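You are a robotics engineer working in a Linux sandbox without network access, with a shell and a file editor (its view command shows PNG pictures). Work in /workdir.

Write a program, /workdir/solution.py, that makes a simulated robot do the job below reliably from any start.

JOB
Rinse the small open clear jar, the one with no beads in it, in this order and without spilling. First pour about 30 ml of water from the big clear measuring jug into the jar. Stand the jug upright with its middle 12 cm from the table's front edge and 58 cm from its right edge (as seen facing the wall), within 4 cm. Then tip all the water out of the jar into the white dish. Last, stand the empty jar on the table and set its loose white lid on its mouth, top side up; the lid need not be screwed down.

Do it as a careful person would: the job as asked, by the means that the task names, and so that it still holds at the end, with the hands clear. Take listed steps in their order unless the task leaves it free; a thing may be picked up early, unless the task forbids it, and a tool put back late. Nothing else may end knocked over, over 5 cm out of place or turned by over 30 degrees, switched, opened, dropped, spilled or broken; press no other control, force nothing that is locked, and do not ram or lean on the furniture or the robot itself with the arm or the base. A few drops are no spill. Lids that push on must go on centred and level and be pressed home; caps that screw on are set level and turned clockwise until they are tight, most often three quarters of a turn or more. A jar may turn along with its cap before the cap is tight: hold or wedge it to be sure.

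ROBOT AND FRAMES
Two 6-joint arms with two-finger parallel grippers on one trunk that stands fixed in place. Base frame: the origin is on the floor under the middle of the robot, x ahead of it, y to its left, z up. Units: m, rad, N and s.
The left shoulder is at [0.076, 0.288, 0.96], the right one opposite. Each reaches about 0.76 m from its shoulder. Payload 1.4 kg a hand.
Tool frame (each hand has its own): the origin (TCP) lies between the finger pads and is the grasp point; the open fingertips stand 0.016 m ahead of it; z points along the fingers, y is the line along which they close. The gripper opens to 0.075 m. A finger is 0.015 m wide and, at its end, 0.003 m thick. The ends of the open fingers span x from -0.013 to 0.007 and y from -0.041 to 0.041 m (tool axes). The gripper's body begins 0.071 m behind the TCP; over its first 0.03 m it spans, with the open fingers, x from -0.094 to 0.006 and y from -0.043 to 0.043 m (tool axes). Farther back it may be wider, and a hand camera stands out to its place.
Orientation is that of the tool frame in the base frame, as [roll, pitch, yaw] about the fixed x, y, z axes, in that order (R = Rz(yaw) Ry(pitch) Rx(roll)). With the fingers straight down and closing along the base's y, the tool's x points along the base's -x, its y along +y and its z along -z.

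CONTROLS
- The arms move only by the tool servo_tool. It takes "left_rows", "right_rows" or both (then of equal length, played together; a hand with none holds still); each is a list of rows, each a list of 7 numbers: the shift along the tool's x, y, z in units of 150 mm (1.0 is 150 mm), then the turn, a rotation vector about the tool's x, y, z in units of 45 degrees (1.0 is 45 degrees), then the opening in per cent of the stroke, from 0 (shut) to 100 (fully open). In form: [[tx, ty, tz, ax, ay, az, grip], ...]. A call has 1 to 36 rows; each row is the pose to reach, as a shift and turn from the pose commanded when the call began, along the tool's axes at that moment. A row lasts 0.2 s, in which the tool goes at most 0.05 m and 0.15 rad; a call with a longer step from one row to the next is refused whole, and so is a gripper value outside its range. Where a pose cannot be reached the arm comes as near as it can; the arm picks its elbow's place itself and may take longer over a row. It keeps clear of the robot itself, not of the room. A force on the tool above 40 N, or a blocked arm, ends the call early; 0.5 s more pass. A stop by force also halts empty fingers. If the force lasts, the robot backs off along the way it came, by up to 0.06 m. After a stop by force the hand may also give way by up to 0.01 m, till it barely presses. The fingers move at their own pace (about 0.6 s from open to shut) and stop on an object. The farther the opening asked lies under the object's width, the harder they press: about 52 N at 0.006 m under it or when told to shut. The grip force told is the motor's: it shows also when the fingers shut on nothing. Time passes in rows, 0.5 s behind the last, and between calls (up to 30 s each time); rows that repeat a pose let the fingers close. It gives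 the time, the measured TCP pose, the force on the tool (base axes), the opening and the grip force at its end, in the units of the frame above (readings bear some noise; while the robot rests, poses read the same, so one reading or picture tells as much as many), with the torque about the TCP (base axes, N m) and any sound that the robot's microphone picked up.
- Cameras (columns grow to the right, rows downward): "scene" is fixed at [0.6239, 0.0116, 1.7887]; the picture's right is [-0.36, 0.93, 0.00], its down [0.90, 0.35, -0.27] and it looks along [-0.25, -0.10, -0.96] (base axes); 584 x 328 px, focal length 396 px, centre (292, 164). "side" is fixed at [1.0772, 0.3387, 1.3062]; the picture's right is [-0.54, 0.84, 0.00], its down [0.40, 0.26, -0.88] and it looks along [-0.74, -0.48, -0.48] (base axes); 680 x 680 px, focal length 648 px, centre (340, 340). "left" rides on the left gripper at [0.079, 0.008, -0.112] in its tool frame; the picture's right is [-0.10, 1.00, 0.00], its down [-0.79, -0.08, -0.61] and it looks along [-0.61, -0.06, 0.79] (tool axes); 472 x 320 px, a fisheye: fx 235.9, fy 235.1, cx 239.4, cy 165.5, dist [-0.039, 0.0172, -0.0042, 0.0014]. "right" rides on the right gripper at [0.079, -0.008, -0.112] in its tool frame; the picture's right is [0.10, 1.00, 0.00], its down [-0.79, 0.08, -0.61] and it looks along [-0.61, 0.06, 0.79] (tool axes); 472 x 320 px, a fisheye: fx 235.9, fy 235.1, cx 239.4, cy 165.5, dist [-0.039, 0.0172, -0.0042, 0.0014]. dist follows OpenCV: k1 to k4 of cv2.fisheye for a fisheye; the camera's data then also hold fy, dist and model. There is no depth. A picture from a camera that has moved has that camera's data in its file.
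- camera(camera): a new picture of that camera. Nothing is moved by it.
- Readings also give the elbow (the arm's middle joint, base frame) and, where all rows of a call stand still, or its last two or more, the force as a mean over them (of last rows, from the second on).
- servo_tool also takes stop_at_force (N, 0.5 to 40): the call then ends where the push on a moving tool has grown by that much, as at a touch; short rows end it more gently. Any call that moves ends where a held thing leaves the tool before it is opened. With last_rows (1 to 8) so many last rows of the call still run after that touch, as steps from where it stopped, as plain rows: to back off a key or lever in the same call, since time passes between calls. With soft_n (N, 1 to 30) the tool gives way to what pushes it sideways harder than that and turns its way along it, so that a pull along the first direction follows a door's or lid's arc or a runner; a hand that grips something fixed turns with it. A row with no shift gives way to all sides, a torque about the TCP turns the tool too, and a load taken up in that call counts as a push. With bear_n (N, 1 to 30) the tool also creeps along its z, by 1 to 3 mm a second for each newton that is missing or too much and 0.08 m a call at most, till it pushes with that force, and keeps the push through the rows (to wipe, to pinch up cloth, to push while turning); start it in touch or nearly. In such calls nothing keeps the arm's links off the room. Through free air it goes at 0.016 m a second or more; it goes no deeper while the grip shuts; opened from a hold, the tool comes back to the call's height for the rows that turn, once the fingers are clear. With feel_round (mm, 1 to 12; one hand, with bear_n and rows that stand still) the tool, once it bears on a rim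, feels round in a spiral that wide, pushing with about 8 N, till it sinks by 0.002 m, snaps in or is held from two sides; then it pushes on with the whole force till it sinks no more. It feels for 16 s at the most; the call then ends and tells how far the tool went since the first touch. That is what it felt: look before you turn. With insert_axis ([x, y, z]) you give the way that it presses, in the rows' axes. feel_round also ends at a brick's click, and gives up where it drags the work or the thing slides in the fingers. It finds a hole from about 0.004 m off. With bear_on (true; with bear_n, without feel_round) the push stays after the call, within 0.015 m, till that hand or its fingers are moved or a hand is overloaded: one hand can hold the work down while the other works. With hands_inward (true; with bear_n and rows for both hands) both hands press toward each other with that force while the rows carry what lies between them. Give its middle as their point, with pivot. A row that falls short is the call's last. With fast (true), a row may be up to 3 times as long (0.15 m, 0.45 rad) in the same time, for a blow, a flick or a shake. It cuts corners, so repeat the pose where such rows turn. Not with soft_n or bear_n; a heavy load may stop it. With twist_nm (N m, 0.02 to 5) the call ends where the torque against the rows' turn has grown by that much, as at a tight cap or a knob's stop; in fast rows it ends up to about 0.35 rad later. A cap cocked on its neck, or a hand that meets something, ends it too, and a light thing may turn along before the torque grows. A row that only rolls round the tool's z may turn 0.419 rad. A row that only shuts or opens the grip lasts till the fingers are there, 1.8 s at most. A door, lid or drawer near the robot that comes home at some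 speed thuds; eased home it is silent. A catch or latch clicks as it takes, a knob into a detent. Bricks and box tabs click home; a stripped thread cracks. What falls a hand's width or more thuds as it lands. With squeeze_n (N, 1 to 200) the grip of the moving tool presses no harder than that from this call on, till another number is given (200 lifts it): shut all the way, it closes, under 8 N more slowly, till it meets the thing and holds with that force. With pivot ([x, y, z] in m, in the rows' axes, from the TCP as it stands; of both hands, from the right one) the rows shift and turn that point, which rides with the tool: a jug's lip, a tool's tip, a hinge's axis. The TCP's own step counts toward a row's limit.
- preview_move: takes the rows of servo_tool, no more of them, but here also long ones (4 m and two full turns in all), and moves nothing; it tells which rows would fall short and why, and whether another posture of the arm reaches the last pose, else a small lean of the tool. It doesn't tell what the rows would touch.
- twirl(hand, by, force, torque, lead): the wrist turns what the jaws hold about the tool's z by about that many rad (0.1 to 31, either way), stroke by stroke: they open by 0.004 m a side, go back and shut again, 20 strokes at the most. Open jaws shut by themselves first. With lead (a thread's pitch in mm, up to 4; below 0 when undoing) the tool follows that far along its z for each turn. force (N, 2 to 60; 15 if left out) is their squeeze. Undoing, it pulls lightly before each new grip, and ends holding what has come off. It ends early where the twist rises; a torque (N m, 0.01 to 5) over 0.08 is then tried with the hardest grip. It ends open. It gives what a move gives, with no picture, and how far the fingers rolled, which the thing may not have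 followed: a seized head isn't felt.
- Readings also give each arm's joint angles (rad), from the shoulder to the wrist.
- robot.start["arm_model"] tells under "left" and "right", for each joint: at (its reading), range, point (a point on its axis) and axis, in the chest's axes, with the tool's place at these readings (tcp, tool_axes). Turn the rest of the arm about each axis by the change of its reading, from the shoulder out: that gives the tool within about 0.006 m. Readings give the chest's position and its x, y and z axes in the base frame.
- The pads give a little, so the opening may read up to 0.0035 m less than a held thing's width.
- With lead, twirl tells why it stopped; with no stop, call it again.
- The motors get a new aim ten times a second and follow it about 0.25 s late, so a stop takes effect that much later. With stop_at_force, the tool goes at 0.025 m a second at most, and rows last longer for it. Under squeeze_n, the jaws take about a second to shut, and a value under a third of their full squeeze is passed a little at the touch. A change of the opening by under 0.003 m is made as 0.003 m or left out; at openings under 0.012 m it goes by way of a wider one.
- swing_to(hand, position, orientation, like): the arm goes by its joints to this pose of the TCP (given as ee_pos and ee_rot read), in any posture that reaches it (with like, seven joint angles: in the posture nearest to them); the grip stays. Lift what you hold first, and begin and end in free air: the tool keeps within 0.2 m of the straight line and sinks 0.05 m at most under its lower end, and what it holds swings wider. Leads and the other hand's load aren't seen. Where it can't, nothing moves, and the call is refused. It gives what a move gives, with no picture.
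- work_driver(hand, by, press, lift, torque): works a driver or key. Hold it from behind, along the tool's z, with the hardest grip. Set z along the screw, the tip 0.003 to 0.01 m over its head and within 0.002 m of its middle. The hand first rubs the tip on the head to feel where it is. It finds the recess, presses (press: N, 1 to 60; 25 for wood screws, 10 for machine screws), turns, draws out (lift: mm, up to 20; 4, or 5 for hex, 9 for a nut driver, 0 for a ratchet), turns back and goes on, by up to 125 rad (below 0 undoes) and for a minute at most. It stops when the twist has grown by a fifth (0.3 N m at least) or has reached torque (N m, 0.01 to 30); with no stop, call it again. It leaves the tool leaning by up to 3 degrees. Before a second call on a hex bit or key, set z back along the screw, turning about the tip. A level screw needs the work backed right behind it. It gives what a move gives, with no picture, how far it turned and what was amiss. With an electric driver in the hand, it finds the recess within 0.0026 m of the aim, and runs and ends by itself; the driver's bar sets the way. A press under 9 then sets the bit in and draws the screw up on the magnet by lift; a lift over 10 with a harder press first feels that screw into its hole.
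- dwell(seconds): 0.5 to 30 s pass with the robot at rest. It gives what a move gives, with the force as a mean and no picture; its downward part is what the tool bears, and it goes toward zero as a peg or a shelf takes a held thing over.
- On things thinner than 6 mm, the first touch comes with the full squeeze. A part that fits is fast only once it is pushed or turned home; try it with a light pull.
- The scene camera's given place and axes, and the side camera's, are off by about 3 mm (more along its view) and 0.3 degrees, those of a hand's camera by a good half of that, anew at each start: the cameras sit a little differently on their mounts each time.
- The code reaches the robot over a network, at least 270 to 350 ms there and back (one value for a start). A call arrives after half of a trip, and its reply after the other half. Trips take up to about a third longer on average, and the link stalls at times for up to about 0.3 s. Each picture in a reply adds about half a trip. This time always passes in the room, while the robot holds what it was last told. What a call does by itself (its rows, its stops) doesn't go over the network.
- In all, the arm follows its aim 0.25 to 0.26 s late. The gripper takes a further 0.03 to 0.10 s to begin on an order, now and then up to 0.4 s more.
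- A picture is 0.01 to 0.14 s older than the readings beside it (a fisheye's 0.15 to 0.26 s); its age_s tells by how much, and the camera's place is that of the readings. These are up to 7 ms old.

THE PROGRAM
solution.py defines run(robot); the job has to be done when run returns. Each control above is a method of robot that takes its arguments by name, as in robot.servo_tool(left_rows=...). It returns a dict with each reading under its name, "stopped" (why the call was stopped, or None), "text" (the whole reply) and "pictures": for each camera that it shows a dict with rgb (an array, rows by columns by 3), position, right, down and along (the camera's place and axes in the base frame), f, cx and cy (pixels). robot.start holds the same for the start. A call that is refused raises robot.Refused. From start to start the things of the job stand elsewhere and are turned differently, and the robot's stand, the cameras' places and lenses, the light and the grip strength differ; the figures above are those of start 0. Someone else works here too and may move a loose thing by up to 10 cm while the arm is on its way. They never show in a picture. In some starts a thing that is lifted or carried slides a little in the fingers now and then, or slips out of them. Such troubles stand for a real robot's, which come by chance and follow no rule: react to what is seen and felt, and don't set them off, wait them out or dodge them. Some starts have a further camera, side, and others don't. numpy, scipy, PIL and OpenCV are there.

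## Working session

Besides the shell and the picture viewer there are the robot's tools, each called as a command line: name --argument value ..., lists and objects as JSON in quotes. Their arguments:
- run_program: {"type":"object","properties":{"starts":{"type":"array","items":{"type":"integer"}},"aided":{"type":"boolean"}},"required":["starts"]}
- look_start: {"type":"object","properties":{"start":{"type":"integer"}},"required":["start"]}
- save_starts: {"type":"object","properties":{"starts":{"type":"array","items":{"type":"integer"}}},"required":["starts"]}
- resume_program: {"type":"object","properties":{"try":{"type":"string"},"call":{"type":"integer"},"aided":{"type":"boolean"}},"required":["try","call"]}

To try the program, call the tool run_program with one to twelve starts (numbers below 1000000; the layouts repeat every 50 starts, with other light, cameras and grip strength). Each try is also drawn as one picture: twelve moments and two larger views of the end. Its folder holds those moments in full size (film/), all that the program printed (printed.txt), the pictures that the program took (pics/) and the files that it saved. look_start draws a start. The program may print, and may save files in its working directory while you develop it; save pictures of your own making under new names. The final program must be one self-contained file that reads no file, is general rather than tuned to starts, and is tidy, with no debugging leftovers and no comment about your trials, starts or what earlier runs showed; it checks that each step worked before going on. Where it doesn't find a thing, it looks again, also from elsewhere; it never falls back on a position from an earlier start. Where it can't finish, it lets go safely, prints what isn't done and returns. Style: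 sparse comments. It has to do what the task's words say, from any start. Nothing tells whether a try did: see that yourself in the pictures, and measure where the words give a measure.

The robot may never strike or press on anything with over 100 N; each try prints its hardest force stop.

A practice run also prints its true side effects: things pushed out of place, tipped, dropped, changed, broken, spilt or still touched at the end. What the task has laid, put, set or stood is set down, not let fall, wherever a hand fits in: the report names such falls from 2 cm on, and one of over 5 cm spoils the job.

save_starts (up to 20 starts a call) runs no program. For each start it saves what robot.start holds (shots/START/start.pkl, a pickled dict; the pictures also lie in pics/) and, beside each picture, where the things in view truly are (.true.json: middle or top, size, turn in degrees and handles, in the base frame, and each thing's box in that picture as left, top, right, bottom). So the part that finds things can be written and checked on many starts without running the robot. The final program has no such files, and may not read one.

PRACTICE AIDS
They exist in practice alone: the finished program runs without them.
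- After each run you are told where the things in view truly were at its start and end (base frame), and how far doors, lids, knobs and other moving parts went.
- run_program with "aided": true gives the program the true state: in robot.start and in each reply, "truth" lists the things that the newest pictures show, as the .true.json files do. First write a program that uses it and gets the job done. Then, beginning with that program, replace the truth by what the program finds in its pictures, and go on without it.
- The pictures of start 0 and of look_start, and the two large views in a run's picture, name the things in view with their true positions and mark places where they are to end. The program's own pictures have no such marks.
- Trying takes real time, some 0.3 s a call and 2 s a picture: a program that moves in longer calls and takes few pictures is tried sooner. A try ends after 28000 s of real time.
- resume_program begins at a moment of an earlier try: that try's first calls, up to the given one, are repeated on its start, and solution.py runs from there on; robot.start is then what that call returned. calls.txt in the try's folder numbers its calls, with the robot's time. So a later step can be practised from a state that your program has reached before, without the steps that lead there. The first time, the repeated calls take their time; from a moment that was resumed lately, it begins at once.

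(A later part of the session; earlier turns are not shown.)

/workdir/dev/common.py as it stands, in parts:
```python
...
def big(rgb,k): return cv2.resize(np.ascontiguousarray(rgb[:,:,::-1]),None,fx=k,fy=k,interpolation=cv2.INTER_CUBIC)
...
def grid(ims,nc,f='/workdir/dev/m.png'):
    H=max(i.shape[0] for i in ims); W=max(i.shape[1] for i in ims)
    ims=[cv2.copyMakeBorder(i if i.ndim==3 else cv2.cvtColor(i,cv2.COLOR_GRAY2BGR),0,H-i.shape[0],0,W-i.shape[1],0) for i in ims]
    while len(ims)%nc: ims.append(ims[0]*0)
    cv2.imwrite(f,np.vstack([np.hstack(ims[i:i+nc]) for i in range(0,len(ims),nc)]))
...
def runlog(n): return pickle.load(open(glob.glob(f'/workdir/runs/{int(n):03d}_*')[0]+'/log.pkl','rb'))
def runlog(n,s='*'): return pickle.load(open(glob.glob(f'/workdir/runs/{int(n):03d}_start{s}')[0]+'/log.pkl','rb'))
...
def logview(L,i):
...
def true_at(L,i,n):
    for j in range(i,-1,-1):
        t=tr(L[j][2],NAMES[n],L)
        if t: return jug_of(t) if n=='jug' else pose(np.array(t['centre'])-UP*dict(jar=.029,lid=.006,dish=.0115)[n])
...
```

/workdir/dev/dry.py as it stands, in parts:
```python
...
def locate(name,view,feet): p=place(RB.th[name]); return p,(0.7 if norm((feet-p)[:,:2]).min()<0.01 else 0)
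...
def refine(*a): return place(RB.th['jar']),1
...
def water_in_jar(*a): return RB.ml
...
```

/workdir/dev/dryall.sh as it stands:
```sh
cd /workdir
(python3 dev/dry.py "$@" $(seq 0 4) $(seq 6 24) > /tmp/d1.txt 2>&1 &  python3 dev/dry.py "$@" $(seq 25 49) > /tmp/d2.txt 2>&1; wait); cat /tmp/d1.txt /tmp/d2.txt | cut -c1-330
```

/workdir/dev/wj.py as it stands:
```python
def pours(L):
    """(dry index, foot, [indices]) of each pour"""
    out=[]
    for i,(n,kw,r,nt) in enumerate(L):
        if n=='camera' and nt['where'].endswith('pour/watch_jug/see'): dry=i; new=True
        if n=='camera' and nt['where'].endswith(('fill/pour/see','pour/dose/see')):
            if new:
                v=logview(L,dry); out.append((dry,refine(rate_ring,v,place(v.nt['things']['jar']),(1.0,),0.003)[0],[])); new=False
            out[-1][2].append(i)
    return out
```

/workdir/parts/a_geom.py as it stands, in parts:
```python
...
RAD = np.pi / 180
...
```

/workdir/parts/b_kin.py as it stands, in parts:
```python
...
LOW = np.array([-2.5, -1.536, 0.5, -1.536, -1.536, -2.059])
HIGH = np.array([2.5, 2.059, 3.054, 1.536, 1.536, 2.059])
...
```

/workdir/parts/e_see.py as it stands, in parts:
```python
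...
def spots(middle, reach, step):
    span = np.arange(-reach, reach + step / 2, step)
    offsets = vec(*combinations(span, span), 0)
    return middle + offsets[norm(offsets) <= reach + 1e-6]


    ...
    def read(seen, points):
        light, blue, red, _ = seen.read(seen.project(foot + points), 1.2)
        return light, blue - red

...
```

```bash
cd /workdir; cat dev/dry.py | sed -n 40,120p; export OMP_NUM_THREADS=1; cat > /tmp/t.py <<'E'
exec(open('dev/common.py').read()); exec(open('dev/wj.py').read())
import time
for s in (119,122):
    L=runlog(41,s)
    for dry,foot,I in pours(L)[:1]:
        v=logview(L,dry); t=time.time()
        print([round(water_in_jar(logview(L,i),foot,v)) for i in [dry]+I[-12:]],(time.time()-t)/13,[round(water_in_jar(logview(L,i),foot)) for i in [dry]+I[-12:]])
E
python3 /tmp/t.py
```

```text
def see(s,arm=None): RB.pics+=1; return V()
Job.see=see
def locate(name,view,feet): p=place(RB.th[name]); return p,(0.7 if norm((feet-p)[:,:2]).min()<0.01 else 0)
def measure_jug(*a): return RB.th['jug'],0.037
def wrist_skew(v): return np.zeros(6)
def table_edge(v,start,along,out): return 0.6-(RB.tb[0]-0.4) if out[0] else -0.45-(RB.tb[1]-0.75)
def fit(rate,view,start,*a): return RB.th['jug' if rate is rate_jug_edges else 'lid'],1
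def fit_held_jug(*a): return RB.th['jug'],1
def refine(*a): return place(RB.th['jar']),1
def water_aside(*a): return 0
def likeness(*a): return [1]
def water_in_jar(*a): return RB.ml
def mc(s,view):
    c=vec(*np.meshgrid(np.arange(150)*CELL,-0.75+np.arange(360)*CELL))
    s.to_clutter=np.float32(np.min([norm(c-[x,y])-r for x,y,r in((.3,-.08,.035),(.28,-.13,.035),(.33,-.53,.05),(.37,-.42,.035),(.4,-.335,.035),(.33,.33,.04))]+[0.33-c[...,0]],0).clip(0))
Table.map_clutter=mc
_go=Planner.go
def go(s,arm,goal,skip=()):
    path,e=s.route(arm,goal,skip); RB.minm=min(RB.minm,e); fn=sys._getframe(1).f_code.co_name
    if (VERB or e<0.12) and fn not in ("prepare","park") or e<0: RB.ev.append('(%s %.2f)'%(fn,e))
    if e<0 and VERB:
        T=arm.pose_at(path); print(fn,'margin',margin(path).round(2)[::2],'gap',(s.gap(arm,*arm.balls(path,max(arm.width,arm.opening)),skip)*1e3).round()[::2],place(T)[::8],path[::8].round(2),{k:(place(v)[:2].round(3),round(yaw_of(v)/RAD)) for k,v in s.table.things.items()},sep='\n',file=sys.stderr)
    if e<-1e-6: raise Trouble('no way in '+fn)
    if arm.holds=='jug' or arm.holds=='jar' and RB.ml:
        hh=apply(arm.pose_at(path)@arm.held,JUG_TOE*(arm.holds=='jug'))[:,2].max()-TABLE_Z
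        if hh>(0.07 if arm.holds=='jar' and goal[2,3]>0.83 else 0.03): RB.ev.append('(high %s %.0f)'%(arm.holds,hh*1e3))
    arm.run(path,0.09 if arm.holds else 0.18)
Planner.go=go
_run=Arm.run
def arun(s,path,speed,**o):
    m=margin(path).min()
    if s.holds and sys._getframe(1).f_code.co_name in('pour','dose','empty'):
        j=sys._getframe(1).f_locals['self']; e=j.planner.ease(s,s.pose_at(path),('jar',) if s.holds=='jug' else ('dish',)).min()
        if e<0.15: RB.ev.append('(tilt %s %.2f)'%(s.holds,e))
        if s.holds=='jar':
            c,r=s.balls(path); low=(c[...,2]-r).min()-TABLE_Z
            if low<0.014: RB.ev.append('(low %.0f)'%(low*1e3))
    if m<0.01 and sys._getframe(2).f_code.co_name not in ("prepare","park"): RB.ev.append('(margin %.2f %s)'%(m,sys._getframe(2).f_code.co_name))
    _run(s,path,speed,**o)
Arm.run=arun
IMS=[]
for st in S:
    d,T=load(st)
    if not all(k in T for k in('water jug','spare bead jar','jar lid')): continue
    RB=Robot(d,T); t0=time.time(); out=io.StringIO()
    if MOVE:
        rnd=np.random.default_rng(st)
        for n in('jar','lid','dish'):
            for _ in range(50):
                p=shifted(RB.th[n],heading(rnd.uniform(0,7))*rnd.uniform(0.05,0.1))
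                if RB.tb[0]-0.365<p[0,3]<RB.tb[0]-0.06 and all(apart(p,RB.th[m])>(0.1 if m=='jug' else 0.07) for m in RB.th if m!=n): RB.th[n]=p; break
    th0=dict(RB.th)
    try:
        with contextlib.redirect_stdout(out): run(RB)
    except Exception: print(traceback.format_exc()[-900:]); break
    txt=[l for l in out.getvalue().split('\n') if l and not l.startswith(('About','Done'))]
    if txt or any(e[0]=='(' for e in RB.ev) or len(S)<15: print(st,'t%.0f p%d cpu%.0f'%(RB.t,RB.pics,time.time()-t0),' '.join(RB.ev)[:200],[t.split(': ')[1] for t in txt[:1]])
    else: print(st,''.join(dict(rim='R',jug='J',jarl='l',jarr='r',lid='c')[e] for e in RB.ev),end='; ')
    if 'draw' in args:
        im=np.full((250,400,3),255,'u1'); PX=lambda p: (int(215-p[1]*500),int(240-(p[0]-0.2)*500)); C=dict(jug=(255,0,0),jar=(0,0,255),lid=(0,0,0),dish=(0,160,0))
        cv2.line(im,PX((RB.tb[0]-.4,-1)),PX((RB.tb[0]-.4,1)),(150,150,150))
        for x,y,r in((.3,-.08,.035),(.28,-.13,.035)): cv2.circle(im,PX((RB.tb[0]-.4+x,RB.tb[1]+y)),int(r*500),(200,200,200),-1)
        for n in C:
            r=int(POSTS[n][2]*500); cv2.circle(im,PX(place(th0[n])),r,C[n],1); cv2.circle(im,PX(place(RB.th[n])),r,C[n],2)
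        cv2.line(im,PX(place(th0['jug'])),PX(apply(th0['jug'],-0.1*X)),C['jug'])
        for n,p,w,t in RB.tr:
            cv2.polylines(im,[np.array([PX(q) for q in p])],False,C[n]); cv2.line(im,PX(w),PX(t),(0,200,255))
        IMS.append(cv2.putText(im,str(st),(4,16),0,0.6,(0,0,0))); grid(IMS,3)
[0, 6, 11, 15, 18, 23, 25, 32, 29, 34, 34, 31, 36] 0.014549677188579854 [0, 6, 11, 15, 17, 23, 25, 32, 28, 34, 34, 31, 35]
[0, 0, 0, 0, 0, 12, 17, 17, 17, 15, 18, 28, 28] 0.01379843858572153 [0, 0, 0, 0, 0, 5, 4, 5, 5, 13, 16, 28, 28]
```

```bash
cd /workdir; export OMP_NUM_THREADS=1; time bash dev/dryall.sh | cut -c1-200
```

```text
0 lRJlc; 1 Jlc; 2 t290 p47 cpu5 rim jug jarl (high jar 33) lid []
3 t329 p49 cpu5 jarl rim jug jarl (high jar 39) lid []
4 lRJlc; 6 t313 p48 cpu5 jarl rim jug jarl (high jar 42) lid []
7 lRJlc; 8 RJlc; 9 t324 p48 cpu5 jarl rim jug jarl (high jar 46) lid []
10 t324 p48 cpu5 jarl rim jug jarl (high jar 43) lid []
11 lRJlc; 12 t296 p48 cpu5 rim jug jarl (high jar 45) lid []
13 RJlc; 14 lJlc; 15 t246 p45 cpu3 jug jarl (high jar 39) lid []
16 lRJlc; 17 lRJlc; 18 lJlc; 19 lRJlc; 20 t296 p48 cpu4 rim jug jarl (high jar 44) lid []
21 RJlc; 22 lJlc; 23 RJlc; 24 lRJlc; 25 lRJlc; 26 lJlc; 27 Jlc; 28 lRJlc; 29 RJlc; 30 lRJlc; 31 Jlc; 32 lJlc; 33 lRJlc; 34 RJlc; 35 t329 p49 cpu7 jarl rim jug jarl (high jar 50) lid []
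36 lJlc; 37 lJlc; 38 t320 p49 cpu4 jarl rim jug jarl (high jar 56) lid []
39 lRJlc; 40 Jlc; 41 t290 p48 cpu4 rim jug jarl (high jar 42) lid []
42 lJlc; 43 t239 p44 cpu3 jug jarl (tilt jar 0.10) lid []
44 Jlc; 45 lRJlc; 46 t327 p48 cpu5 jarl rim jug jarl (high jar 39) lid []
47 t322 p49 cpu5 jarl rim jug jarl (high jar 38) lid []
48 rRRJlc; 49 lRJlc; 
real	1m54.997s
user	3m32.021s
sys	0m9.030s
```

run_program --starts '[169,175,126,127,128,129,130,131,132,133,134,135]' --aided true

```text
start 169: the program ran to its end; ended at 385 s after 166 calls; force stops 0; side effects: none; picture: runs/042_start169/film.png
truly, at the start (base frame, m): water jug middle [0.464, -0.225, 0.832], turned -66.0 degrees; spare bead jar middle [0.327, 0.116, 0.789], turned 71.0 degrees; work table top [0.7, 0.05, 0.76], turned -90.0 degrees; sorting dish middle [0.495, 0.305, 0.772], turned 76.0 degrees; jar lid middle [0.4, 0.15, 0.766], turned -90.0 degrees; sponge middle [0.63, -0.48, 0.776]; brass bangle middle [0.67, -0.37, 0.762], turned -90.0 degrees; round-nose pliers handle middle [0.582, -0.055, 0.766], turned to -0.0 degrees (shut 0.0, open 15.0); round-nose pliers middle [0.607, -0.051, 0.766], turned -90.0 degrees; steel bangle middle [0.7, -0.285, 0.762], turned -90.0 degrees
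truly, at the end (base frame, m): water jug middle [0.414, -0.119, 0.832], turned -111.0 degrees; spare bead jar middle [0.379, 0.06, 0.789], turned 13.0 degrees; work table top [0.7, 0.05, 0.76], turned -90.0 degrees; sorting dish middle [0.495, 0.305, 0.772], turned 76.0 degrees; jar lid middle [0.379, 0.06, 0.818], turned -90.0 degrees
truly, parts that move: round-nose pliers handle turns from 0 (shut) to 15 (open) degrees: -0 at the start, -0 to -0 on the way, -0 at the end; cleaner time key slides from 0 (shut) to 2 (open) mm: -0 at the start, -0 to -0 on the way, -0 at the end; cleaner start key slides from 0 (shut) to 2 (open) mm: -0 at the start, -0 to -0 on the way, -0 at the end; bead drop turns from -125 (shut) to 125 (open) degrees: -101.1 at the start, -101.1 to -101.1 on the way, -101.1 at the end; flat-nose pliers handle turns from 0 (shut) to 24 (open) degrees: -0 at the start, -0 to -0 on the way, -0 at the end; kitchen scale tare button slides from 0 (shut) to 2 (open) mm: -0 at the start, -0 to -0 on the way, -0 at the end
About 29 ml are in the jar.
Done.

start 175: the program ran to its end; ended at 496 s after 213 calls; force stops 0; side effects: none; picture: runs/042_start175/film.png
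truly, at the start (base frame, m): water jug middle [0.524, -0.282, 0.832], turned 95.0 degrees; spare bead jar middle [0.592, -0.034, 0.789], turned -70.0 degrees; work table top [0.75, 0.0, 0.76], turned -90.0 degrees; sorting dish middle [0.534, 0.12, 0.772], turned -108.0 degrees; jar lid middle [0.45, 0.1, 0.766], turned -90.0 degrees
truly, at the end (base frame, m): water jug middle [0.47, -0.165, 0.832], turned -139.0 degrees; spare bead jar middle [0.426, 0.173, 0.789], turned 41.0 degrees; work table top [0.75, 0.0, 0.76], turned -90.0 degrees; sorting dish middle [0.534, 0.12, 0.772], turned -108.0 degrees; jar lid middle [0.426, 0.173, 0.818], turned -90.0 degrees
truly, parts that move: kitchen scale tare button slides from 0 (shut) to 2 (open) mm: -0 at the start, -0 to -0 on the way, -0 at the end; round-nose pliers handle turns from 0 (shut) to 15 (open) degrees: -0 at the start, -0 to -0 on the way, -0 at the end; cleaner time key slides from 0 (shut) to 2 (open) mm: -0 at the start, -0 to -0 on the way, -0 at the end; cleaner start key slides from 0 (shut) to 2 (open) mm: -0 at the start, -0 to -0 on the way, -0 at the end; bead drop turns from -125 (shut) to 125 (open) degrees: -101.1 at the start, -101.1 to -101.1 on the way, -101.1 at the end; flat-nose pliers handle turns from 0 (shut) to 24 (open) degrees: -0 at the start, -0 to -0 on the way, -0 at the end
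While pouring 30 ml into the jar: the jug has slid too far in the fingers.
While pouring 30 ml into the jar: the jug has been moved.
About 31 ml are in the jar.
Done.

start 126: the program ran to its end; ended at 423 s after 180 calls; force stops 0; side effects: none; picture: runs/042_start126/film.png
truly, at the start (base frame, m): water jug middle [0.605, -0.26, 0.832], turned 151.0 degrees; spare bead jar middle [0.464, 0.053, 0.789], turned -161.0 degrees; work table top [0.8, 0.05, 0.76], turned -90.0 degrees; sorting dish middle [0.573, 0.288, 0.772], turned -91.0 degrees; jar lid middle [0.5, 0.15, 0.766], turned -90.0 degrees; sponge middle [0.73, -0.48, 0.776]; round-nose pliers handle middle [0.682, -0.055, 0.766], turned to -0.0 degrees (shut 0.0, open 15.0); brass bangle middle [0.77, -0.37, 0.762], turned -90.0 degrees; round-nose pliers middle [0.707, -0.051, 0.766], turned -90.0 degrees; steel bangle middle [0.8, -0.285, 0.762], turned -90.0 degrees
truly, at the end (base frame, m): water jug middle [0.51, -0.124, 0.832], turned -100.0 degrees; spare bead jar middle [0.553, 0.083, 0.789], turned 137.0 degrees; work table top [0.8, 0.05, 0.76], turned -90.0 degrees; sorting dish middle [0.573, 0.288, 0.772], turned -91.0 degrees; jar lid middle [0.553, 0.083, 0.818], turned -91.0 degrees
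truly, parts that move: round-nose pliers handle turns from 0 (shut) to 15 (open) degrees: -0 at the start, -0 to -0 on the way, -0 at the end; bead drop turns from -125 (shut) to 125 (open) degrees: -101.1 at the start, -101.1 to -101.1 on the way, -101.1 at the end
While pouring 30 ml into the jar: the jug has slid too far in the fingers.
About 33 ml are in the jar.
Done.

start 127: the program ran to its end; ended at 329 s after 147 calls; force stops 0; side effects: none; picture: runs/042_start127/film.png
truly, at the start (base frame, m): water jug middle [0.479, -0.207, 0.832], turned 167.0 degrees; spare bead jar middle [0.351, 0.097, 0.789], turned -172.0 degrees; work table top [0.7, 0.1, 0.76], turned -90.0 degrees; sorting dish middle [0.526, 0.381, 0.772], turned -86.0 degrees; jar lid middle [0.4, 0.2, 0.766], turned -90.0 degrees; sponge middle [0.63, -0.43, 0.776]; brass bangle middle [0.67, -0.32, 0.762], turned -90.0 degrees; steel bangle middle [0.7, -0.235, 0.762], turned -90.0 degrees; round-nose pliers handle middle [0.582, -0.005, 0.766], turned to -0.0 degrees (shut 0.0, open 15.0); round-nose pliers middle [0.607, -0.001, 0.766], turned -90.0 degrees; gift box lid middle [0.82, -0.26, 0.781], turned -90.0 degrees; gift box middle [0.82, -0.26, 0.773], turned -90.0 degrees
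truly, at the end (base frame, m): water jug middle [0.423, -0.073, 0.832], turned -99.0 degrees; spare bead jar middle [0.443, 0.274, 0.789], turned 146.0 degrees; work table top [0.7, 0.1, 0.76], turned -90.0 degrees; sorting dish middle [0.526, 0.381, 0.772], turned -86.0 degrees; jar lid middle [0.443, 0.274, 0.818], turned -90.0 degrees
truly, parts that move: round-nose pliers handle turns from 0 (shut) to 15 (open) degrees: -0 at the start, -0 to -0 on the way, -0 at the end; cleaner lid turns from 0 (shut) to 100 (open) degrees: -0 at the start, -0 to -0 on the way, -0 at the end; cleaner start key slides from 0 (shut) to 2 (open) mm: -0 at the start, -0 to -0 on the way, -0 at the end; bead drop turns from -125 (shut) to 125 (open) degrees: -101.1 at the start, -101.1 to -101.1 on the way, -101.1 at the end; bead drop turns from -125 (shut) to 125 (open) degrees: -101.1 at the start, -101.1 to -101.1 on the way, -101.1 at the end; bead drop turns from -125 (shut) to 125 (open) degrees: 101 at the start, 101 to 101 on the way, 101 at the end; top drawer unit drawer slides from 0 (shut) to 455 (open) mm: 0 at the start, 0 to 0 on the way, 0 at the end; bead drop turns from -125 (shut) to 125 (open) degrees: -67.2 at the start, -67.2 to -67.2 on the way, -67.2 at the end
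About 33 ml are in the jar.
Done.

start 128: the program ran to its end; ended at 405 s after 170 calls; force stops 0; side effects: none; picture: runs/042_start128/film.png
truly, at the start (base frame, m): water jug middle [0.55, -0.252, 0.832], turned 6.0 degrees; spare bead jar middle [0.492, 0.115, 0.789], turned 175.0 degrees; work table top [0.7, 0.05, 0.76], turned -90.0 degrees; sorting dish middle [0.533, 0.21, 0.772], turned -71.0 degrees; jar lid middle [0.4, 0.15, 0.766], turned -90.0 degrees; brass bangle middle [0.67, -0.37, 0.762], turned -90.0 degrees; sponge middle [0.63, -0.48, 0.776]; steel bangle middle [0.7, -0.285, 0.762], turned -90.0 degrees; round-nose pliers handle middle [0.582, -0.055, 0.766], turned to -0.0 degrees (shut 0.0, open 15.0); round-nose pliers middle [0.607, -0.051, 0.766], turned -90.0 degrees; gift box lid middle [0.82, -0.31, 0.781], turned -90.0 degrees; gift box middle [0.82, -0.31, 0.773], turned -90.0 degrees
truly, at the end (base frame, m): water jug middle [0.42, -0.113, 0.832], turned -122.0 degrees; spare bead jar middle [0.422, 0.238, 0.789], turned 113.0 degrees; work table top [0.7, 0.05, 0.76], turned -90.0 degrees; sorting dish middle [0.533, 0.21, 0.772], turned -71.0 degrees; jar lid middle [0.422, 0.238, 0.818], turned -89.0 degrees; kitchen scale tare button middle [0.574, 0.615, 0.779], slid to -0.0 (shut 0.0, open 0.002)
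truly, parts that move: round-nose pliers handle turns from 0 (shut) to 15 (open) degrees: -0 at the start, -0 to -0 on the way, -0 at the end; kitchen scale tare button slides from 0 (shut) to 2 (open) mm: -0 at the start, -0 to -0 on the way, -0 at the end; cleaner time key slides from 0 (shut) to 2 (open) mm: -0 at the start, -0 to -0 on the way, -0 at the end; cleaner start key slides from 0 (shut) to 2 (open) mm: -0 at the start, -0 to -0 on the way, -0 at the end; cleaner lid turns from 0 (shut) to 100 (open) degrees: -0 at the start, -0 to -0 on the way, -0 at the end; bead drop turns from -125 (shut) to 125 (open) degrees: -101.1 at the start, -101.1 to -101.1 on the way, -101.1 at the end
About 30 ml are in the jar.
Done.

start 129: the program ran to its end; ended at 370 s after 167 calls; force stops 0; side effects: none; picture: runs/042_start129/film.png
truly, at the start (base frame, m): water jug middle [0.391, -0.311, 0.832], turned 68.0 degrees; spare bead jar middle [0.377, 0.014, 0.789], turned -159.0 degrees; work table top [0.7, 0.0, 0.76], turned -90.0 degrees; sorting dish middle [0.555, 0.232, 0.772], turned 7.0 degrees; jar lid middle [0.4, 0.1, 0.766], turned -90.0 degrees; round-nose pliers handle middle [0.582, -0.105, 0.766], turned to -0.0 degrees (shut 0.0, open 15.0); round-nose pliers middle [0.607, -0.102, 0.766], turned -90.0 degrees
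truly, at the end (base frame, m): water jug middle [0.427, -0.169, 0.832], turned -119.0 degrees; spare bead jar middle [0.442, 0.024, 0.789], turned 154.0 degrees; work table top [0.7, 0.0, 0.76], turned -90.0 degrees; sorting dish middle [0.555, 0.232, 0.772], turned 7.0 degrees; jar lid middle [0.442, 0.024, 0.818], turned -90.0 degrees
truly, parts that move: round-nose pliers handle turns from 0 (shut) to 15 (open) degrees: -0 at the start, -0 to -0 on the way, -0 at the end; kitchen scale tare button slides from 0 (shut) to 2 (open) mm: -0 at the start, -0 to -0 on the way, -0 at the end; cleaner time key slides from 0 (shut) to 2 (open) mm: -0 at the start, -0 to -0 on the way, -0 at the end; bead drop turns from -125 (shut) to 125 (open) degrees: -101.1 at the start, -101.1 to -101.1 on the way, -101.1 at the end; bead drop turns from -125 (shut) to 125 (open) degrees: -67.2 at the start, -67.2 to -67.2 on the way, -67.2 at the end; bead drop turns from -125 (shut) to 125 (open) degrees: 101 at the start, 101 to 101 on the way, 101 at the end; flat-nose pliers handle turns from 0 (shut) to 24 (open) degrees: -0 at the start, -0 to -0 on the way, -0 at the end; bead drop turns from -125 (shut) to 125 (open) degrees: -24.5 at the start, -24.5 to -24.5 on the way, -24.5 at the end
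About 26 ml are in the jar.
Done.

start 130: the program ran to its end; ended at 400 s after 174 calls; force stops 0; side effects: none; picture: runs/042_start130/film.png
truly, at the start (base frame, m): water jug middle [0.43, -0.245, 0.832], turned 167.0 degrees; spare bead jar middle [0.558, 0.101, 0.789], turned 38.0 degrees; work table top [0.7, 0.05, 0.76], turned -90.0 degrees; sorting dish middle [0.521, 0.278, 0.772], turned -172.0 degrees; jar lid middle [0.4, 0.15, 0.766], turned -90.0 degrees; sponge middle [0.63, -0.48, 0.776]; round-nose pliers handle middle [0.582, -0.055, 0.766], turned to -0.0 degrees (shut 0.0, open 15.0); brass bangle middle [0.67, -0.37, 0.762], turned -90.0 degrees; round-nose pliers middle [0.607, -0.051, 0.766], turned -90.0 degrees; steel bangle middle [0.7, -0.285, 0.762], turned -90.0 degrees
truly, at the end (base frame, m): water jug middle [0.416, -0.111, 0.832], turned -120.0 degrees; spare bead jar middle [0.39, 0.065, 0.789], turned -18.0 degrees; work table top [0.7, 0.05, 0.76], turned -90.0 degrees; sorting dish middle [0.521, 0.278, 0.772], turned -172.0 degrees; jar lid middle [0.39, 0.065, 0.818], turned -90.0 degrees
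truly, parts that move: round-nose pliers handle turns from 0 (shut) to 15 (open) degrees: -0 at the start, -0 to -0 on the way, -0 at the end; kitchen scale tare button slides from 0 (shut) to 2 (open) mm: -0 at the start, -0 to -0 on the way, -0 at the end; flat-nose pliers handle turns from 0 (shut) to 24 (open) degrees: -0 at the start, -0 to -0 on the way, -0 at the end
About 28 ml are in the jar.
Done.

start 131: the program ran to its end; ended at 314 s after 140 calls; force stops 0; side effects: none; picture: runs/042_start131/film.png
truly, at the start (base frame, m): water jug middle [0.587, -0.171, 0.832], turned 176.0 degrees; spare bead jar middle [0.462, -0.03, 0.789], turned -57.0 degrees; work table top [0.8, 0.0, 0.76], turned -90.0 degrees; sorting dish middle [0.517, 0.202, 0.772], turned 137.0 degrees; jar lid middle [0.5, 0.1, 0.766], turned -90.0 degrees
truly, at the end (base frame, m): water jug middle [0.527, -0.17, 0.832], turned -109.0 degrees; spare bead jar middle [0.487, 0.02, 0.789], turned 25.0 degrees; work table top [0.8, 0.0, 0.76], turned -90.0 degrees; sorting dish middle [0.517, 0.202, 0.772], turned 137.0 degrees; jar lid middle [0.487, 0.02, 0.818], turned -89.0 degrees
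truly, parts that move: round-nose pliers handle turns from 0 (shut) to 15 (open) degrees: -0 at the start, -0 to -0 on the way, -0 at the end; bead drop turns from -125 (shut) to 125 (open) degrees: -101.1 at the start, -101.1 to -101.1 on the way, -101.1 at the end
About 29 ml are in the jar.
Done.

start 132: the program ran to its end; ended at 320 s after 145 calls; force stops 0; side effects: none; picture: runs/042_start132/film.png
truly, at the start (base frame, m): water jug middle [0.551, -0.283, 0.832], turned -146.0 degrees; spare bead jar middle [0.551, 0.045, 0.789], turned -27.0 degrees; work table top [0.75, 0.0, 0.76], turned -90.0 degrees; sorting dish middle [0.485, 0.18, 0.772], turned -96.0 degrees; jar lid middle [0.45, 0.1, 0.766], turned -90.0 degrees
truly, at the end (base frame, m): water jug middle [0.466, -0.163, 0.832], turned -140.0 degrees; spare bead jar middle [0.548, 0.081, 0.789], turned -86.0 degrees; work table top [0.75, 0.0, 0.76], turned -90.0 degrees; sorting dish middle [0.485, 0.18, 0.772], turned -96.0 degrees; jar lid middle [0.548, 0.081, 0.818], turned -40.0 degrees
truly, parts that move: kitchen scale tare button slides from 0 (shut) to 2 (open) mm: -0 at the start, -0 to -0 on the way, -0 at the end; round-nose pliers handle turns from 0 (shut) to 15 (open) degrees: -0 at the start, -0 to -0 on the way, -0 at the end; bead drop turns from -125 (shut) to 125 (open) degrees: -101.1 at the start, -101.1 to -101.1 on the way, -101.1 at the end; pin end turns from 0 (shut) to 85 (open) degrees: -0 at the start, -0 to -0 on the way, -0 at the end; pin end turns from 0 (shut) to 85 (open) degrees: -0 at the start, -0 to -0 on the way, -0 at the end; pin end turns from 0 (shut) to 85 (open) degrees: -0 at the start, -0 to -0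 on the way, -0 at the end; pin end turns from 0 (shut) to 85 (open) degrees: -0 at the start, -0 to -0 on the way, -0 at the end; pin end turns from 0 (shut) to 85 (open) degrees: -0 at the start, -0 to -0 on the way, -0 at the end
About 30 ml are in the jar.
Done.

start 133: the program ran to its end; ended at 403 s after 170 calls; force stops 0; side effects: none; picture: runs/042_start133/film.png
truly, at the start (base frame, m): water jug middle [0.609, -0.173, 0.832], turned 90.0 degrees; spare bead jar middle [0.554, 0.085, 0.789], turned 57.0 degrees; work table top [0.8, 0.1, 0.76], turned -90.0 degrees; sorting dish middle [0.549, 0.294, 0.772], turned -148.0 degrees; jar lid middle [0.5, 0.2, 0.766], turned -90.0 degrees; sponge middle [0.73, -0.43, 0.776]; brass bangle middle [0.77, -0.32, 0.762], turned -90.0 degrees; steel bangle middle [0.8, -0.235, 0.762], turned -90.0 degrees; round-nose pliers handle middle [0.682, -0.005, 0.766], turned to -0.0 degrees (shut 0.0, open 15.0); round-nose pliers middle [0.707, -0.001, 0.766], turned -90.0 degrees
truly, at the end (base frame, m): water jug middle [0.519, -0.062, 0.832], turned -121.0 degrees; spare bead jar middle [0.519, 0.123, 0.789], turned 147.0 degrees; work table top [0.8, 0.1, 0.76], turned -90.0 degrees; sorting dish middle [0.549, 0.294, 0.772], turned -148.0 degrees; jar lid middle [0.519, 0.123, 0.818], turned -91.0 degrees
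truly, parts that move: round-nose pliers handle turns from 0 (shut) to 15 (open) degrees: -0 at the start, -0 to -0 on the way, -0 at the end; cleaner time key slides from 0 (shut) to 2 (open) mm: -0 at the start, -0 to -0 on the way, -0 at the end; cleaner start key slides from 0 (shut) to 2 (open) mm: -0 at the start, -0 to -0 on the way, -0 at the end; flat-nose pliers handle turns from 0 (shut) to 24 (open) degrees: -0 at the start, -0 to -0 on the way, -0 at the end; kitchen scale tare button slides from 0 (shut) to 2 (open) mm: -0 at the start, -0 to -0 on the way, -0 at the end
While pouring 30 ml into the jar: the jug has been moved.
About 33 ml are in the jar.
Done.

start 134: the program ran to its end; ended at 562 s after 228 calls; force stops 0; side effects: none; picture: runs/042_start134/film.png
truly, at the start (base frame, m): water jug middle [0.513, -0.283, 0.832], turned 42.0 degrees; spare bead jar middle [0.472, 0.046, 0.789], turned 179.0 degrees; work table top [0.7, 0.0, 0.76], turned -90.0 degrees; sorting dish middle [0.457, 0.205, 0.772], turned -25.0 degrees; jar lid middle [0.4, 0.1, 0.766], turned -90.0 degrees; sponge middle [0.63, -0.53, 0.776]
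truly, at the end (base frame, m): water jug middle [0.415, -0.173, 0.832], turned -117.0 degrees; spare bead jar middle [0.499, 0.077, 0.789], turned -108.0 degrees; work table top [0.7, 0.0, 0.76], turned -90.0 degrees; sorting dish middle [0.457, 0.205, 0.772], turned -25.0 degrees; jar lid middle [0.499, 0.077, 0.818], turned -90.0 degrees
truly, parts that move: kitchen scale tare button slides from 0 (shut) to 2 (open) mm: -0 at the start, -0 to -0 on the way, -0 at the end; round-nose pliers handle turns from 0 (shut) to 15 (open) degrees: -0 at the start, -0 to -0 on the way, -0 at the end; bead drop turns from -125 (shut) to 125 (open) degrees: -101.1 at the start, -101.1 to -101.1 on the way, -101.1 at the end; flat-nose pliers handle turns from 0 (shut) to 24 (open) degrees: -0 at the start, -0 to -0 on the way, -0 at the end; bead drop turns from -125 (shut) to 125 (open) degrees: 101 at the start, 101 to 101 on the way, 101 at the end; bead drop turns from -125 (shut) to 133 (open) degrees: 125.6 at the start, 125.6 to 125.6 on the way, 125.6 at the end; bead drop turns from -125 (shut) to 125 (open) degrees: -101.1 at the start, -101.1 to -101.1 on the way, -101.1 at the end; cleaner lid turns from 0 (shut) to 100 (open) degrees: -0 at the start, -0 to -0 on the way, -0 at the end
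While pouring 30 ml into the jar: the jug has slid too far in the fingers.
While pouring 30 ml into the jar: the jar is not where it was.
While pouring 30 ml into the jar: the jar is not where it was.
While pouring 30 ml into the jar: the right arm stopped: stopped in row 20 (right hand): the arm was blocked; the commanded pose is now the measured one.
Done.

start 135: the program ran to its end; ended at 393 s after 168 calls; force stops 0; side effects: none; picture: runs/042_start135/film.png
truly, at the start (base frame, m): water jug middle [0.569, -0.258, 0.832], turned -107.0 degrees; spare bead jar middle [0.635, 0.066, 0.789], turned -84.0 degrees; work table top [0.8, 0.05, 0.76], turned -90.0 degrees; sorting dish middle [0.505, 0.251, 0.772], turned 20.0 degrees; jar lid middle [0.5, 0.15, 0.766], turned -90.0 degrees; sponge middle [0.73, -0.48, 0.776]; round-nose pliers handle middle [0.682, -0.055, 0.766], turned to -0.0 degrees (shut 0.0, open 15.0); brass bangle middle [0.77, -0.37, 0.762], turned -90.0 degrees; round-nose pliers middle [0.707, -0.051, 0.766], turned -90.0 degrees; steel bangle middle [0.8, -0.285, 0.762], turned -90.0 degrees
truly, at the end (base frame, m): water jug middle [0.517, -0.116, 0.832], turned -131.0 degrees; spare bead jar middle [0.476, 0.055, 0.789], turned 12.0 degrees; work table top [0.8, 0.05, 0.76], turned -90.0 degrees; sorting dish middle [0.505, 0.251, 0.772], turned 20.0 degrees; jar lid middle [0.476, 0.055, 0.818], turned -90.0 degrees
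truly, parts that move: round-nose pliers handle turns from 0 (shut) to 15 (open) degrees: -0 at the start, -0 to -0 on the way, -0 at the end; cleaner time key slides from 0 (shut) to 2 (open) mm: -0 at the start, -0 to -0 on the way, -0 at the end; bead drop turns from -125 (shut) to 125 (open) degrees: -101.1 at the start, -101.1 to -101.1 on the way, -101.1 at the end; cleaner start key slides from 0 (shut) to 2 (open) mm: -0 at the start, -0 to -0 on the way, -0 at the end
About 29 ml are in the jar.
Done.
```

```bash
cd /workdir; cut -c1-170 runs/042_start134/log.txt | grep -v "ml 0.0" | sed -n 1,110p
```

```text
13 t30 survey {'jar': [-1.0, 3.0, -0.0], 'lid': [-1.0, 3.0, 0.0], 'dish': [-2.0, 2.0, -1.0], 'jug': [1.0, 5.0, 2.0]}
13 t30 skew [-0.6 -0.6 -1.1] [ 6.3  0.7 -3.3] edges 0.300 -0.748
15 t38 confirm jug True 0.54/0.54 [ 2.7 -2.9 -3.3]
17 t42 confirm jug True 0.63/0.63 [ 4.8 -2.  -6.1]
17 t42 jug [ 3.5  0.4 -1.3] yaw 1.0 level 0.0339 onset 63.0
18 t48 == end move_jar
21 t58 reach jug track [0.9 0.9 1.8]
24 t64 lift jug right w 0.0048 weight 4.4 track [5.9 1.  4.2]
30 t86 set_down [ 535.8 -292.3  758.2]
32 t92 confirm jug True 0.54/0.54 [ 7.2 -2.1 -3.2]
34 t96 confirm jug True 0.63/0.63 [ 6.6 -1.3 -4.5]
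34 t96 jug [4.8 0.7 0.9] yaw -0.1 level 0.0342 onset 62.6
34 t96 == end turn_jug
36 t102 confirm jar True 0.41/0.41 [-1.5  3.4 -0. ]
38 t109 confirm jar True 0.53/0.53 [-3.1 -6.6 -2. ]
40 t114 confirm jar True 0.61/0.61 [ -0.6 -10.   -0.5]
40 t114 across [-3.5 -7.   1.3]
40 t114 watch_jar [-3.5 -7.   1.3]
43 t124 reach jug track [-0.1  0.9 -0.5]
46 t130 lift jug right w 0.0200 weight 5.4 track [4.5 1.8 6.5]
50 t141 watch_jug [0.22, 0.5, 0.48, 0.46] tilt 24.8 true 21.9 lip err [-1.   5.1  5.3] true lip-jar [-44.1  -5.9 126.1]
51 t141 aside -6.0
53 t148 TROUBLE in watch_jug : the jug has slid too far in the fingers
61 t173 set_down [395. -60. 760.]
64 t183 survey {'jar': [206.0, -385.0, 0.0], 'lid': [-1.0, 3.0, 0.0], 'dish': [-2.0, 2.0, -1.0], 'jug': [-1.0, -17.0, 1.0]}
64 t183 == end recover
66 t192 confirm jug True 0.53/0.53 [ 5.3  0.6 -4.1]
68 t196 confirm jug True 0.57/0.57 [ 5.1  2.4 -7.8]
68 t196 jug [ 4.5  2.  -3.3] yaw 0.4 level 0.0331 onset 63.0
71 t210 TROUBLE in confirm : the jar is not where it was
73 t217 survey {'jar': [206.0, -385.0, 0.0], 'lid': [-1.0, 3.0, 0.0], 'dish': [-2.0, 2.0, -1.0], 'jug': [5.0, 2.0, -3.0]}
73 t217 == end recover
75 t225 TROUBLE in confirm : the jar is not where it was
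77 t232 survey {'lid': [-1.0, 3.0, 0.0], 'dish': [-2.0, 2.0, -1.0], 'jug': [5.0, 2.0, -3.0]}
77 t232 == end recover
80 t243 == end move_jar
81 t243 confirm jar True 0.31/0.31 [-3.3 -6.6 -0.4]
83 t250 confirm jar True 0.43/0.43 [-2.8 -6.6 -0.5]
85 t254 confirm jar True 0.55/0.55 [ -0.1 -10.3  -0.9]
85 t254 across [-3.2 -7.   1.2]
85 t254 watch_jar [-3.2 -7.   1.2]
89 t268 reach jug track [-1.3 -0.1 -1.5]
92 t273 lift jug right w 0.0193 weight 5.0 track [5.3 1.7 7. ]
95 t280 watch_jug [0.49, 0.73, 0.72, 0.67, 0.35, 0.69, 0.7, 0.69] tilt 19.2 true 18.8 lip err [-1.5 -7.9  3.3] true lip-jar [-37.4   2.7 152. ]
96 t280 aside 2.0
98 t285 watch_jug [0.57, 0.54, 0.57, 0.56] tilt 35.0 true 33.6 lip err [-3.5 -7.2  1.5] true lip-jar [-19.3  -1.5 120.8]
99 t285 aside 0.0
101 t291 watch_jug [0.83, 0.84, 0.81, 0.77] tilt 53.2 true 52.6 lip err [-6.4 -2.2  3.2] true lip-jar [-8.2 -7.4 86.7]
102 t291 aside 0.0
104 t295 watch_jug [0.81, 0.81, 0.81, 0.8] tilt 59.5 true 57.6 lip err [-6.3 -3.3  0.9] true lip-jar [-2.3 -4.6 78.3]
105 t295 aside 0.0
137 t322 ml 9.6 tilt 66.2 goal 66.2 true 63.7 [ 2.7 -4.5 68.9]
139 t323 ml 15.8 tilt 66.2 goal 66.2 true 64.2 [ 2.4 -4.5 68.2]
141 t325 ml 19.1 tilt 66.2 goal 66.2 true 64.2 [ 2.4 -4.5 68.2]
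143 t326 ml 20.8 tilt 66.2 goal 66.3 true 64.2 [ 2.4 -4.5 68.2]
145 t328 ml 22.8 tilt 66.7 goal 66.5 true 64.9 [ 0.4 -4.6 68.9]
147 t330 ml 24.1 tilt 66.6 goal 66.7 true 64.4 [ 1.4 -3.9 69.7]
149 t331 ml 25.1 tilt 66.9 goal 67.0 true 65.1 [ 1.6 -4.5 69.5]
151 t333 ml 29.7 tilt 66.8 goal 67.2 true 64.7 [ 2.6 -3.7 70.3]
154 t337 ml 31.7 tilt 62.6 goal 62.2 true 60.4 [ 2.  -0.5 68.1]
156 t348 !! stopped in row 20 (right hand): the arm was blocked; the commanded pose is now the measured one fill/pour
157 t349 TROUBLE in fill : the right arm stopped: stopped in row 20 (right hand): the arm was blocked; the commanded pose is now the measured one
165 t372 set_down [395. -60. 760.]
168 t382 survey {'lid': [-1.0, 3.0, 0.0], 'dish': [-2.0, 2.0, -1.0], 'jar': [-3.0, -7.0, 1.0], 'jug': [-1.0, -9.0, 1.0]}
168 t382 == end recover
168 t382 == end fill
170 t390 confirm jug True 0.39/0.39 [ 2.2 -2.  -6.5]
172 t394 confirm jug True 0.58/0.58 [  7.5   0.8 -13.7]
172 t394 jug [-0.1  2.2 -0.5] yaw -0.1 level 0.0311 onset 63.8
175 t405 reach jug track [-2.3  1.2 -1. ]
178 t411 lift jug right w 0.0212 weight 4.2 track [ 7.6  2.9 11.2]
185 t425 set_down [ 423.  -162.8  760. ]
187 t433 confirm jug True 0.78/0.78 [ 0.7 -5.8  0.4]
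187 t433 == end stand_jug
189 t439 confirm dish True 0.63/0.63 [-3.6 -5.2 -0.7]
191 t442 confirm jar True 0.47/0.47 [-2.4 -6.6 -0.8]
193 t446 confirm jar True 0.33/0.32 [  7.5 -10.3  -1.8]
193 t446 across [-1.5 -5.   1.7]
194 t450 reach jar track [-1.7  0.3  0.7]
196 t455 lift jar left w 0.0453 weight 0.0 track [-2.5  2.  -4.2]
198 t463 confirm dish True 0.44/0.44 [-3.3 -6.7 -0.8]
207 t500 set_down [495.  80. 760.]
208 t500 confirm jar True 0.50/0.50 [ 0.9 -4.  -0. ]
208 t500 == end empty
210 t508 confirm lid True 0.67/0.67 [-4.3 -6.6 -0.3]
211 t511 reach lid track [ 1.5 -1.1  2.3]
212 t511 lid_seen [0.68] [-3.8 -6.1 -1.6] tilt 0.1 z -1.6 like 0.84 ('true', array([-97.,  21.,   0.]), 0)
214 t516 lift lid left w 0.0439 weight 0.0 track [-0.2  0.1 -2.9]
216 t522 lid_seen [0.51] [-2.7 -7.3 -2.1] tilt 0.5 z 74.9 like 0.06 ('true', array([ 2.,  0., 77.]), 0)
216 t522 confirm jar True 0.45/0.45 [-2.4 -6.9 -0.1]
216 t522   held lid - jar [ 1.7 -0.4 75. ]
225 t555 set_lid jar [-4.4 -4.9 -0.1]
226 t555 lid_seen [0.78] [-0.6 -6.4 -0.7] tilt 1.4 z 51.4 like 1.00 ('true', array([ 0.,  0., 52.]), 0)
227 t562 == end cap
```

```bash
cd /workdir; sed -n 30,60p dev/common.py; cat > /tmp/t.py <<'E'
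exec(open('dev/common.py').read())
L=runlog(42,134)
for i in (154,155,156,157):
    n,kw,r,nt=L[i]; print(i,n,nt['where']); 
    if i==156:
        print(r['text']); print(np.array(kw['right_rows']).round(3))
        a=nt['arms']['right']; print('goal',a['goal']/RAD,'q',a['q']/RAD,'bias',a['bias']/RAD, a['weight'])
print(LOW/RAD,HIGH/RAD)
ims=[]
for i in (13,64):
    v=logview(L,i); T=true_at(L,i) if 0 else None
    for p in ([.472,.046,.76],[.678,-.339,.76]): print(i,p,locate('jar',v,spots(np.array(p),0.01,0.003)),refine(rate_ring,v,np.array(p),(1.0,),0.001)[1])
    ims.append(big(v.rgb[20:300,60:460],2))
grid(ims,2)
E
python3 /tmp/t.py
```

```text
    c=[t for t in r.get('truth',[]) if t['name']==name]
    if name=='sorting dish':
        tb=[t for t in (L[0][2] if L else r)['truth'] if t['name']=='work table'][0]['top'][:2]
        c=[t for t in c if min(np.linalg.norm(np.array(t['centre'][:2])-tb-o) for o in ([-.07,.33],[.01,.42]))>0.01]
    return c[0] if c else None
def moves(L,side):
    C=tool_of(L[0][2],side); q=joints(side,C); out=[]
    for i,(n,kw,r,nt) in enumerate(L):
        if n!='servo_tool': continue
        rows=kw.get(side+'_rows'); qn=joints(side,tool_of(r,side))
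        if rows:
            path=[joints(side,C@pose(np.array(w[:3])*0.15,turn(np.array(w[3:6])*np.pi/4))) for w in rows]
            w=rows[-1]; C=C@pose(np.array(w[:3])*0.15,turn(np.array(w[3:6])*np.pi/4))
            out.append((i,np.array(path),q,qn))
        q=qn
    return out

def ring(radius,z,n=36): a=np.arange(n)*2*np.pi/n; return vec(radius*np.cos(a),radius*np.sin(a),z)
class Fake:
    def __init__(s,st): s.start=st
def arm_of(r,side,skew=None):
    A=Arm(Fake(r),side)
    if skew is not None: A.calibrate(skew)
    return A
def views(L,cam,skew=None):
    out=[]; last=L[0][2]
    for i,(n,kw,r,nt) in enumerate(L):
        if 'left_ee_pos' in r: last=r
        if cam in r.get('pictures',{}): out.append((i,View(r['pictures'][cam],arm_of(last,cam,skew) if cam in('left','right') else None),r))
    return out

154 camera fill/pour/dose/see
155 servo_tool fill/pour
156 servo_tool fill/pour
clock: 347.8
left_ee_pos: [0.4247, 0.117, 0.8846]
left_ee_rot: [-3.129, 0.82, 2.55]
left_force: [-0.1, -0.7, 1.0]
left_ft_torque: [0.02, 0.02, -0.01]
left_gripper_width: 0.0
left_finger_force: 40.6
left_joint angles: [0.422, 0.131, 0.0, 2.272, -0.073, 1.435, -0.117]
left_elbow: [0.1099, 0.2782, 1.2221]
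right_ee_pos: [0.3174, -0.0631, 0.9212]
right_ee_rot: [-2.975, 1.224, -2.278]
right_force: [-1.0, 0.8, -0.5]
right_ft_torque: [-0.07, 0.21, -0.04]
right_gripper_width: 0.0193
right_finger_force: 53.1
right_joint angles: [0.794, -0.25, 0.0, 2.813, -0.648, 1.669, -0.024]
right_elbow: [0.028, -0.332, 1.2159]
right joints allow a turn about the tool's z of: [2.094, -1.92]
chest position: [0.0001, -0.0001, 0.9599]
chest axes: [[1.0, 0.0, 0.0], [0.0, 1.0, 0.0], [0.0, 0.0, 1.0]]
stops so far: 1
stopped in row 20 (right hand): the arm was blocked; the commanded pose is now the measured one
[[ 0.002 -0.004 -0.003 -0.002 -0.005 -0.     0.   ]
 [ 0.004 -0.004 -0.008 -0.001 -0.017  0.     0.   ]
 [ 0.006 -0.004 -0.017 -0.    -0.036  0.001  0.   ]
 [ 0.009 -0.004 -0.029  0.    -0.061  0.002  0.   ]
 [ 0.013 -0.007 -0.041  0.002 -0.09  -0.009  0.   ]
 [ 0.019 -0.006 -0.055  0.004 -0.124 -0.008  0.   ]
 [ 0.025 -0.006 -0.071  0.005 -0.162 -0.006  0.   ]
 [ 0.033 -0.006 -0.085  0.007 -0.202 -0.005  0.   ]
 [ 0.041 -0.006 -0.1    0.009 -0.243 -0.004  0.   ]
 [ 0.051 -0.005 -0.114  0.01  -0.285 -0.003  0.   ]
 [ 0.061 -0.005 -0.126  0.012 -0.327 -0.001  0.   ]
 [ 0.072 -0.005 -0.14   0.014 -0.368  0.     0.   ]
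 [ 0.084 -0.004 -0.147  0.016 -0.407  0.001  0.   ]
 [ 0.095 -0.004 -0.156  0.017 -0.444  0.002  0.   ]
 [ 0.141 -0.002 -0.14   0.018 -0.455  0.002  0.   ]
 [ 0.151 -0.002 -0.143  0.02  -0.483  0.003  0.   ]
 [ 0.16  -0.002 -0.147  0.021 -0.507  0.003  0.   ]
 [ 0.166 -0.002 -0.152  0.022 -0.525  0.004  0.   ]
 [ 0.171 -0.002 -0.155  0.022 -0.537  0.004  0.   ]
 [ 0.172 -0.002 -0.157  0.022 -0.54   0.004  0.   ]]
goal [ 44.6171 -15.4796 161.4256 -42.4228  -5.2815   1.6214] q [ 43.9225  -6.7503 129.384    4.6765  -4.0753   0.4586] bias [ 0.1406  0.4184  0.1171  0.2694  0.1305 -0.3228] 5.024912742480673
157 swing_to fill/pour
[-143.2394  -88.0063   28.6479  -88.0063  -88.0063 -117.972 ] [143.2394 117.972  174.9813  88.0063  88.0063 117.972 ]
13 [0.472, 0.046, 0.76] (array([0.4704, 0.0493, 0.76  ]), 0.40542000754506924) 0.40526819103406597
13 [0.678, -0.339, 0.76] (array([ 0.6794, -0.3282,  0.76  ]), 0.29689980097768937) 0.2966571351079341
64 [0.472, 0.046, 0.76] (array([0.4687, 0.0393, 0.76  ]), 0.30527954350192726) 0.3050833387751572
64 [0.678, -0.339, 0.76] (array([ 0.678 , -0.3386,  0.76  ]), 0.30738755273460683) 0.30750842096630004
```

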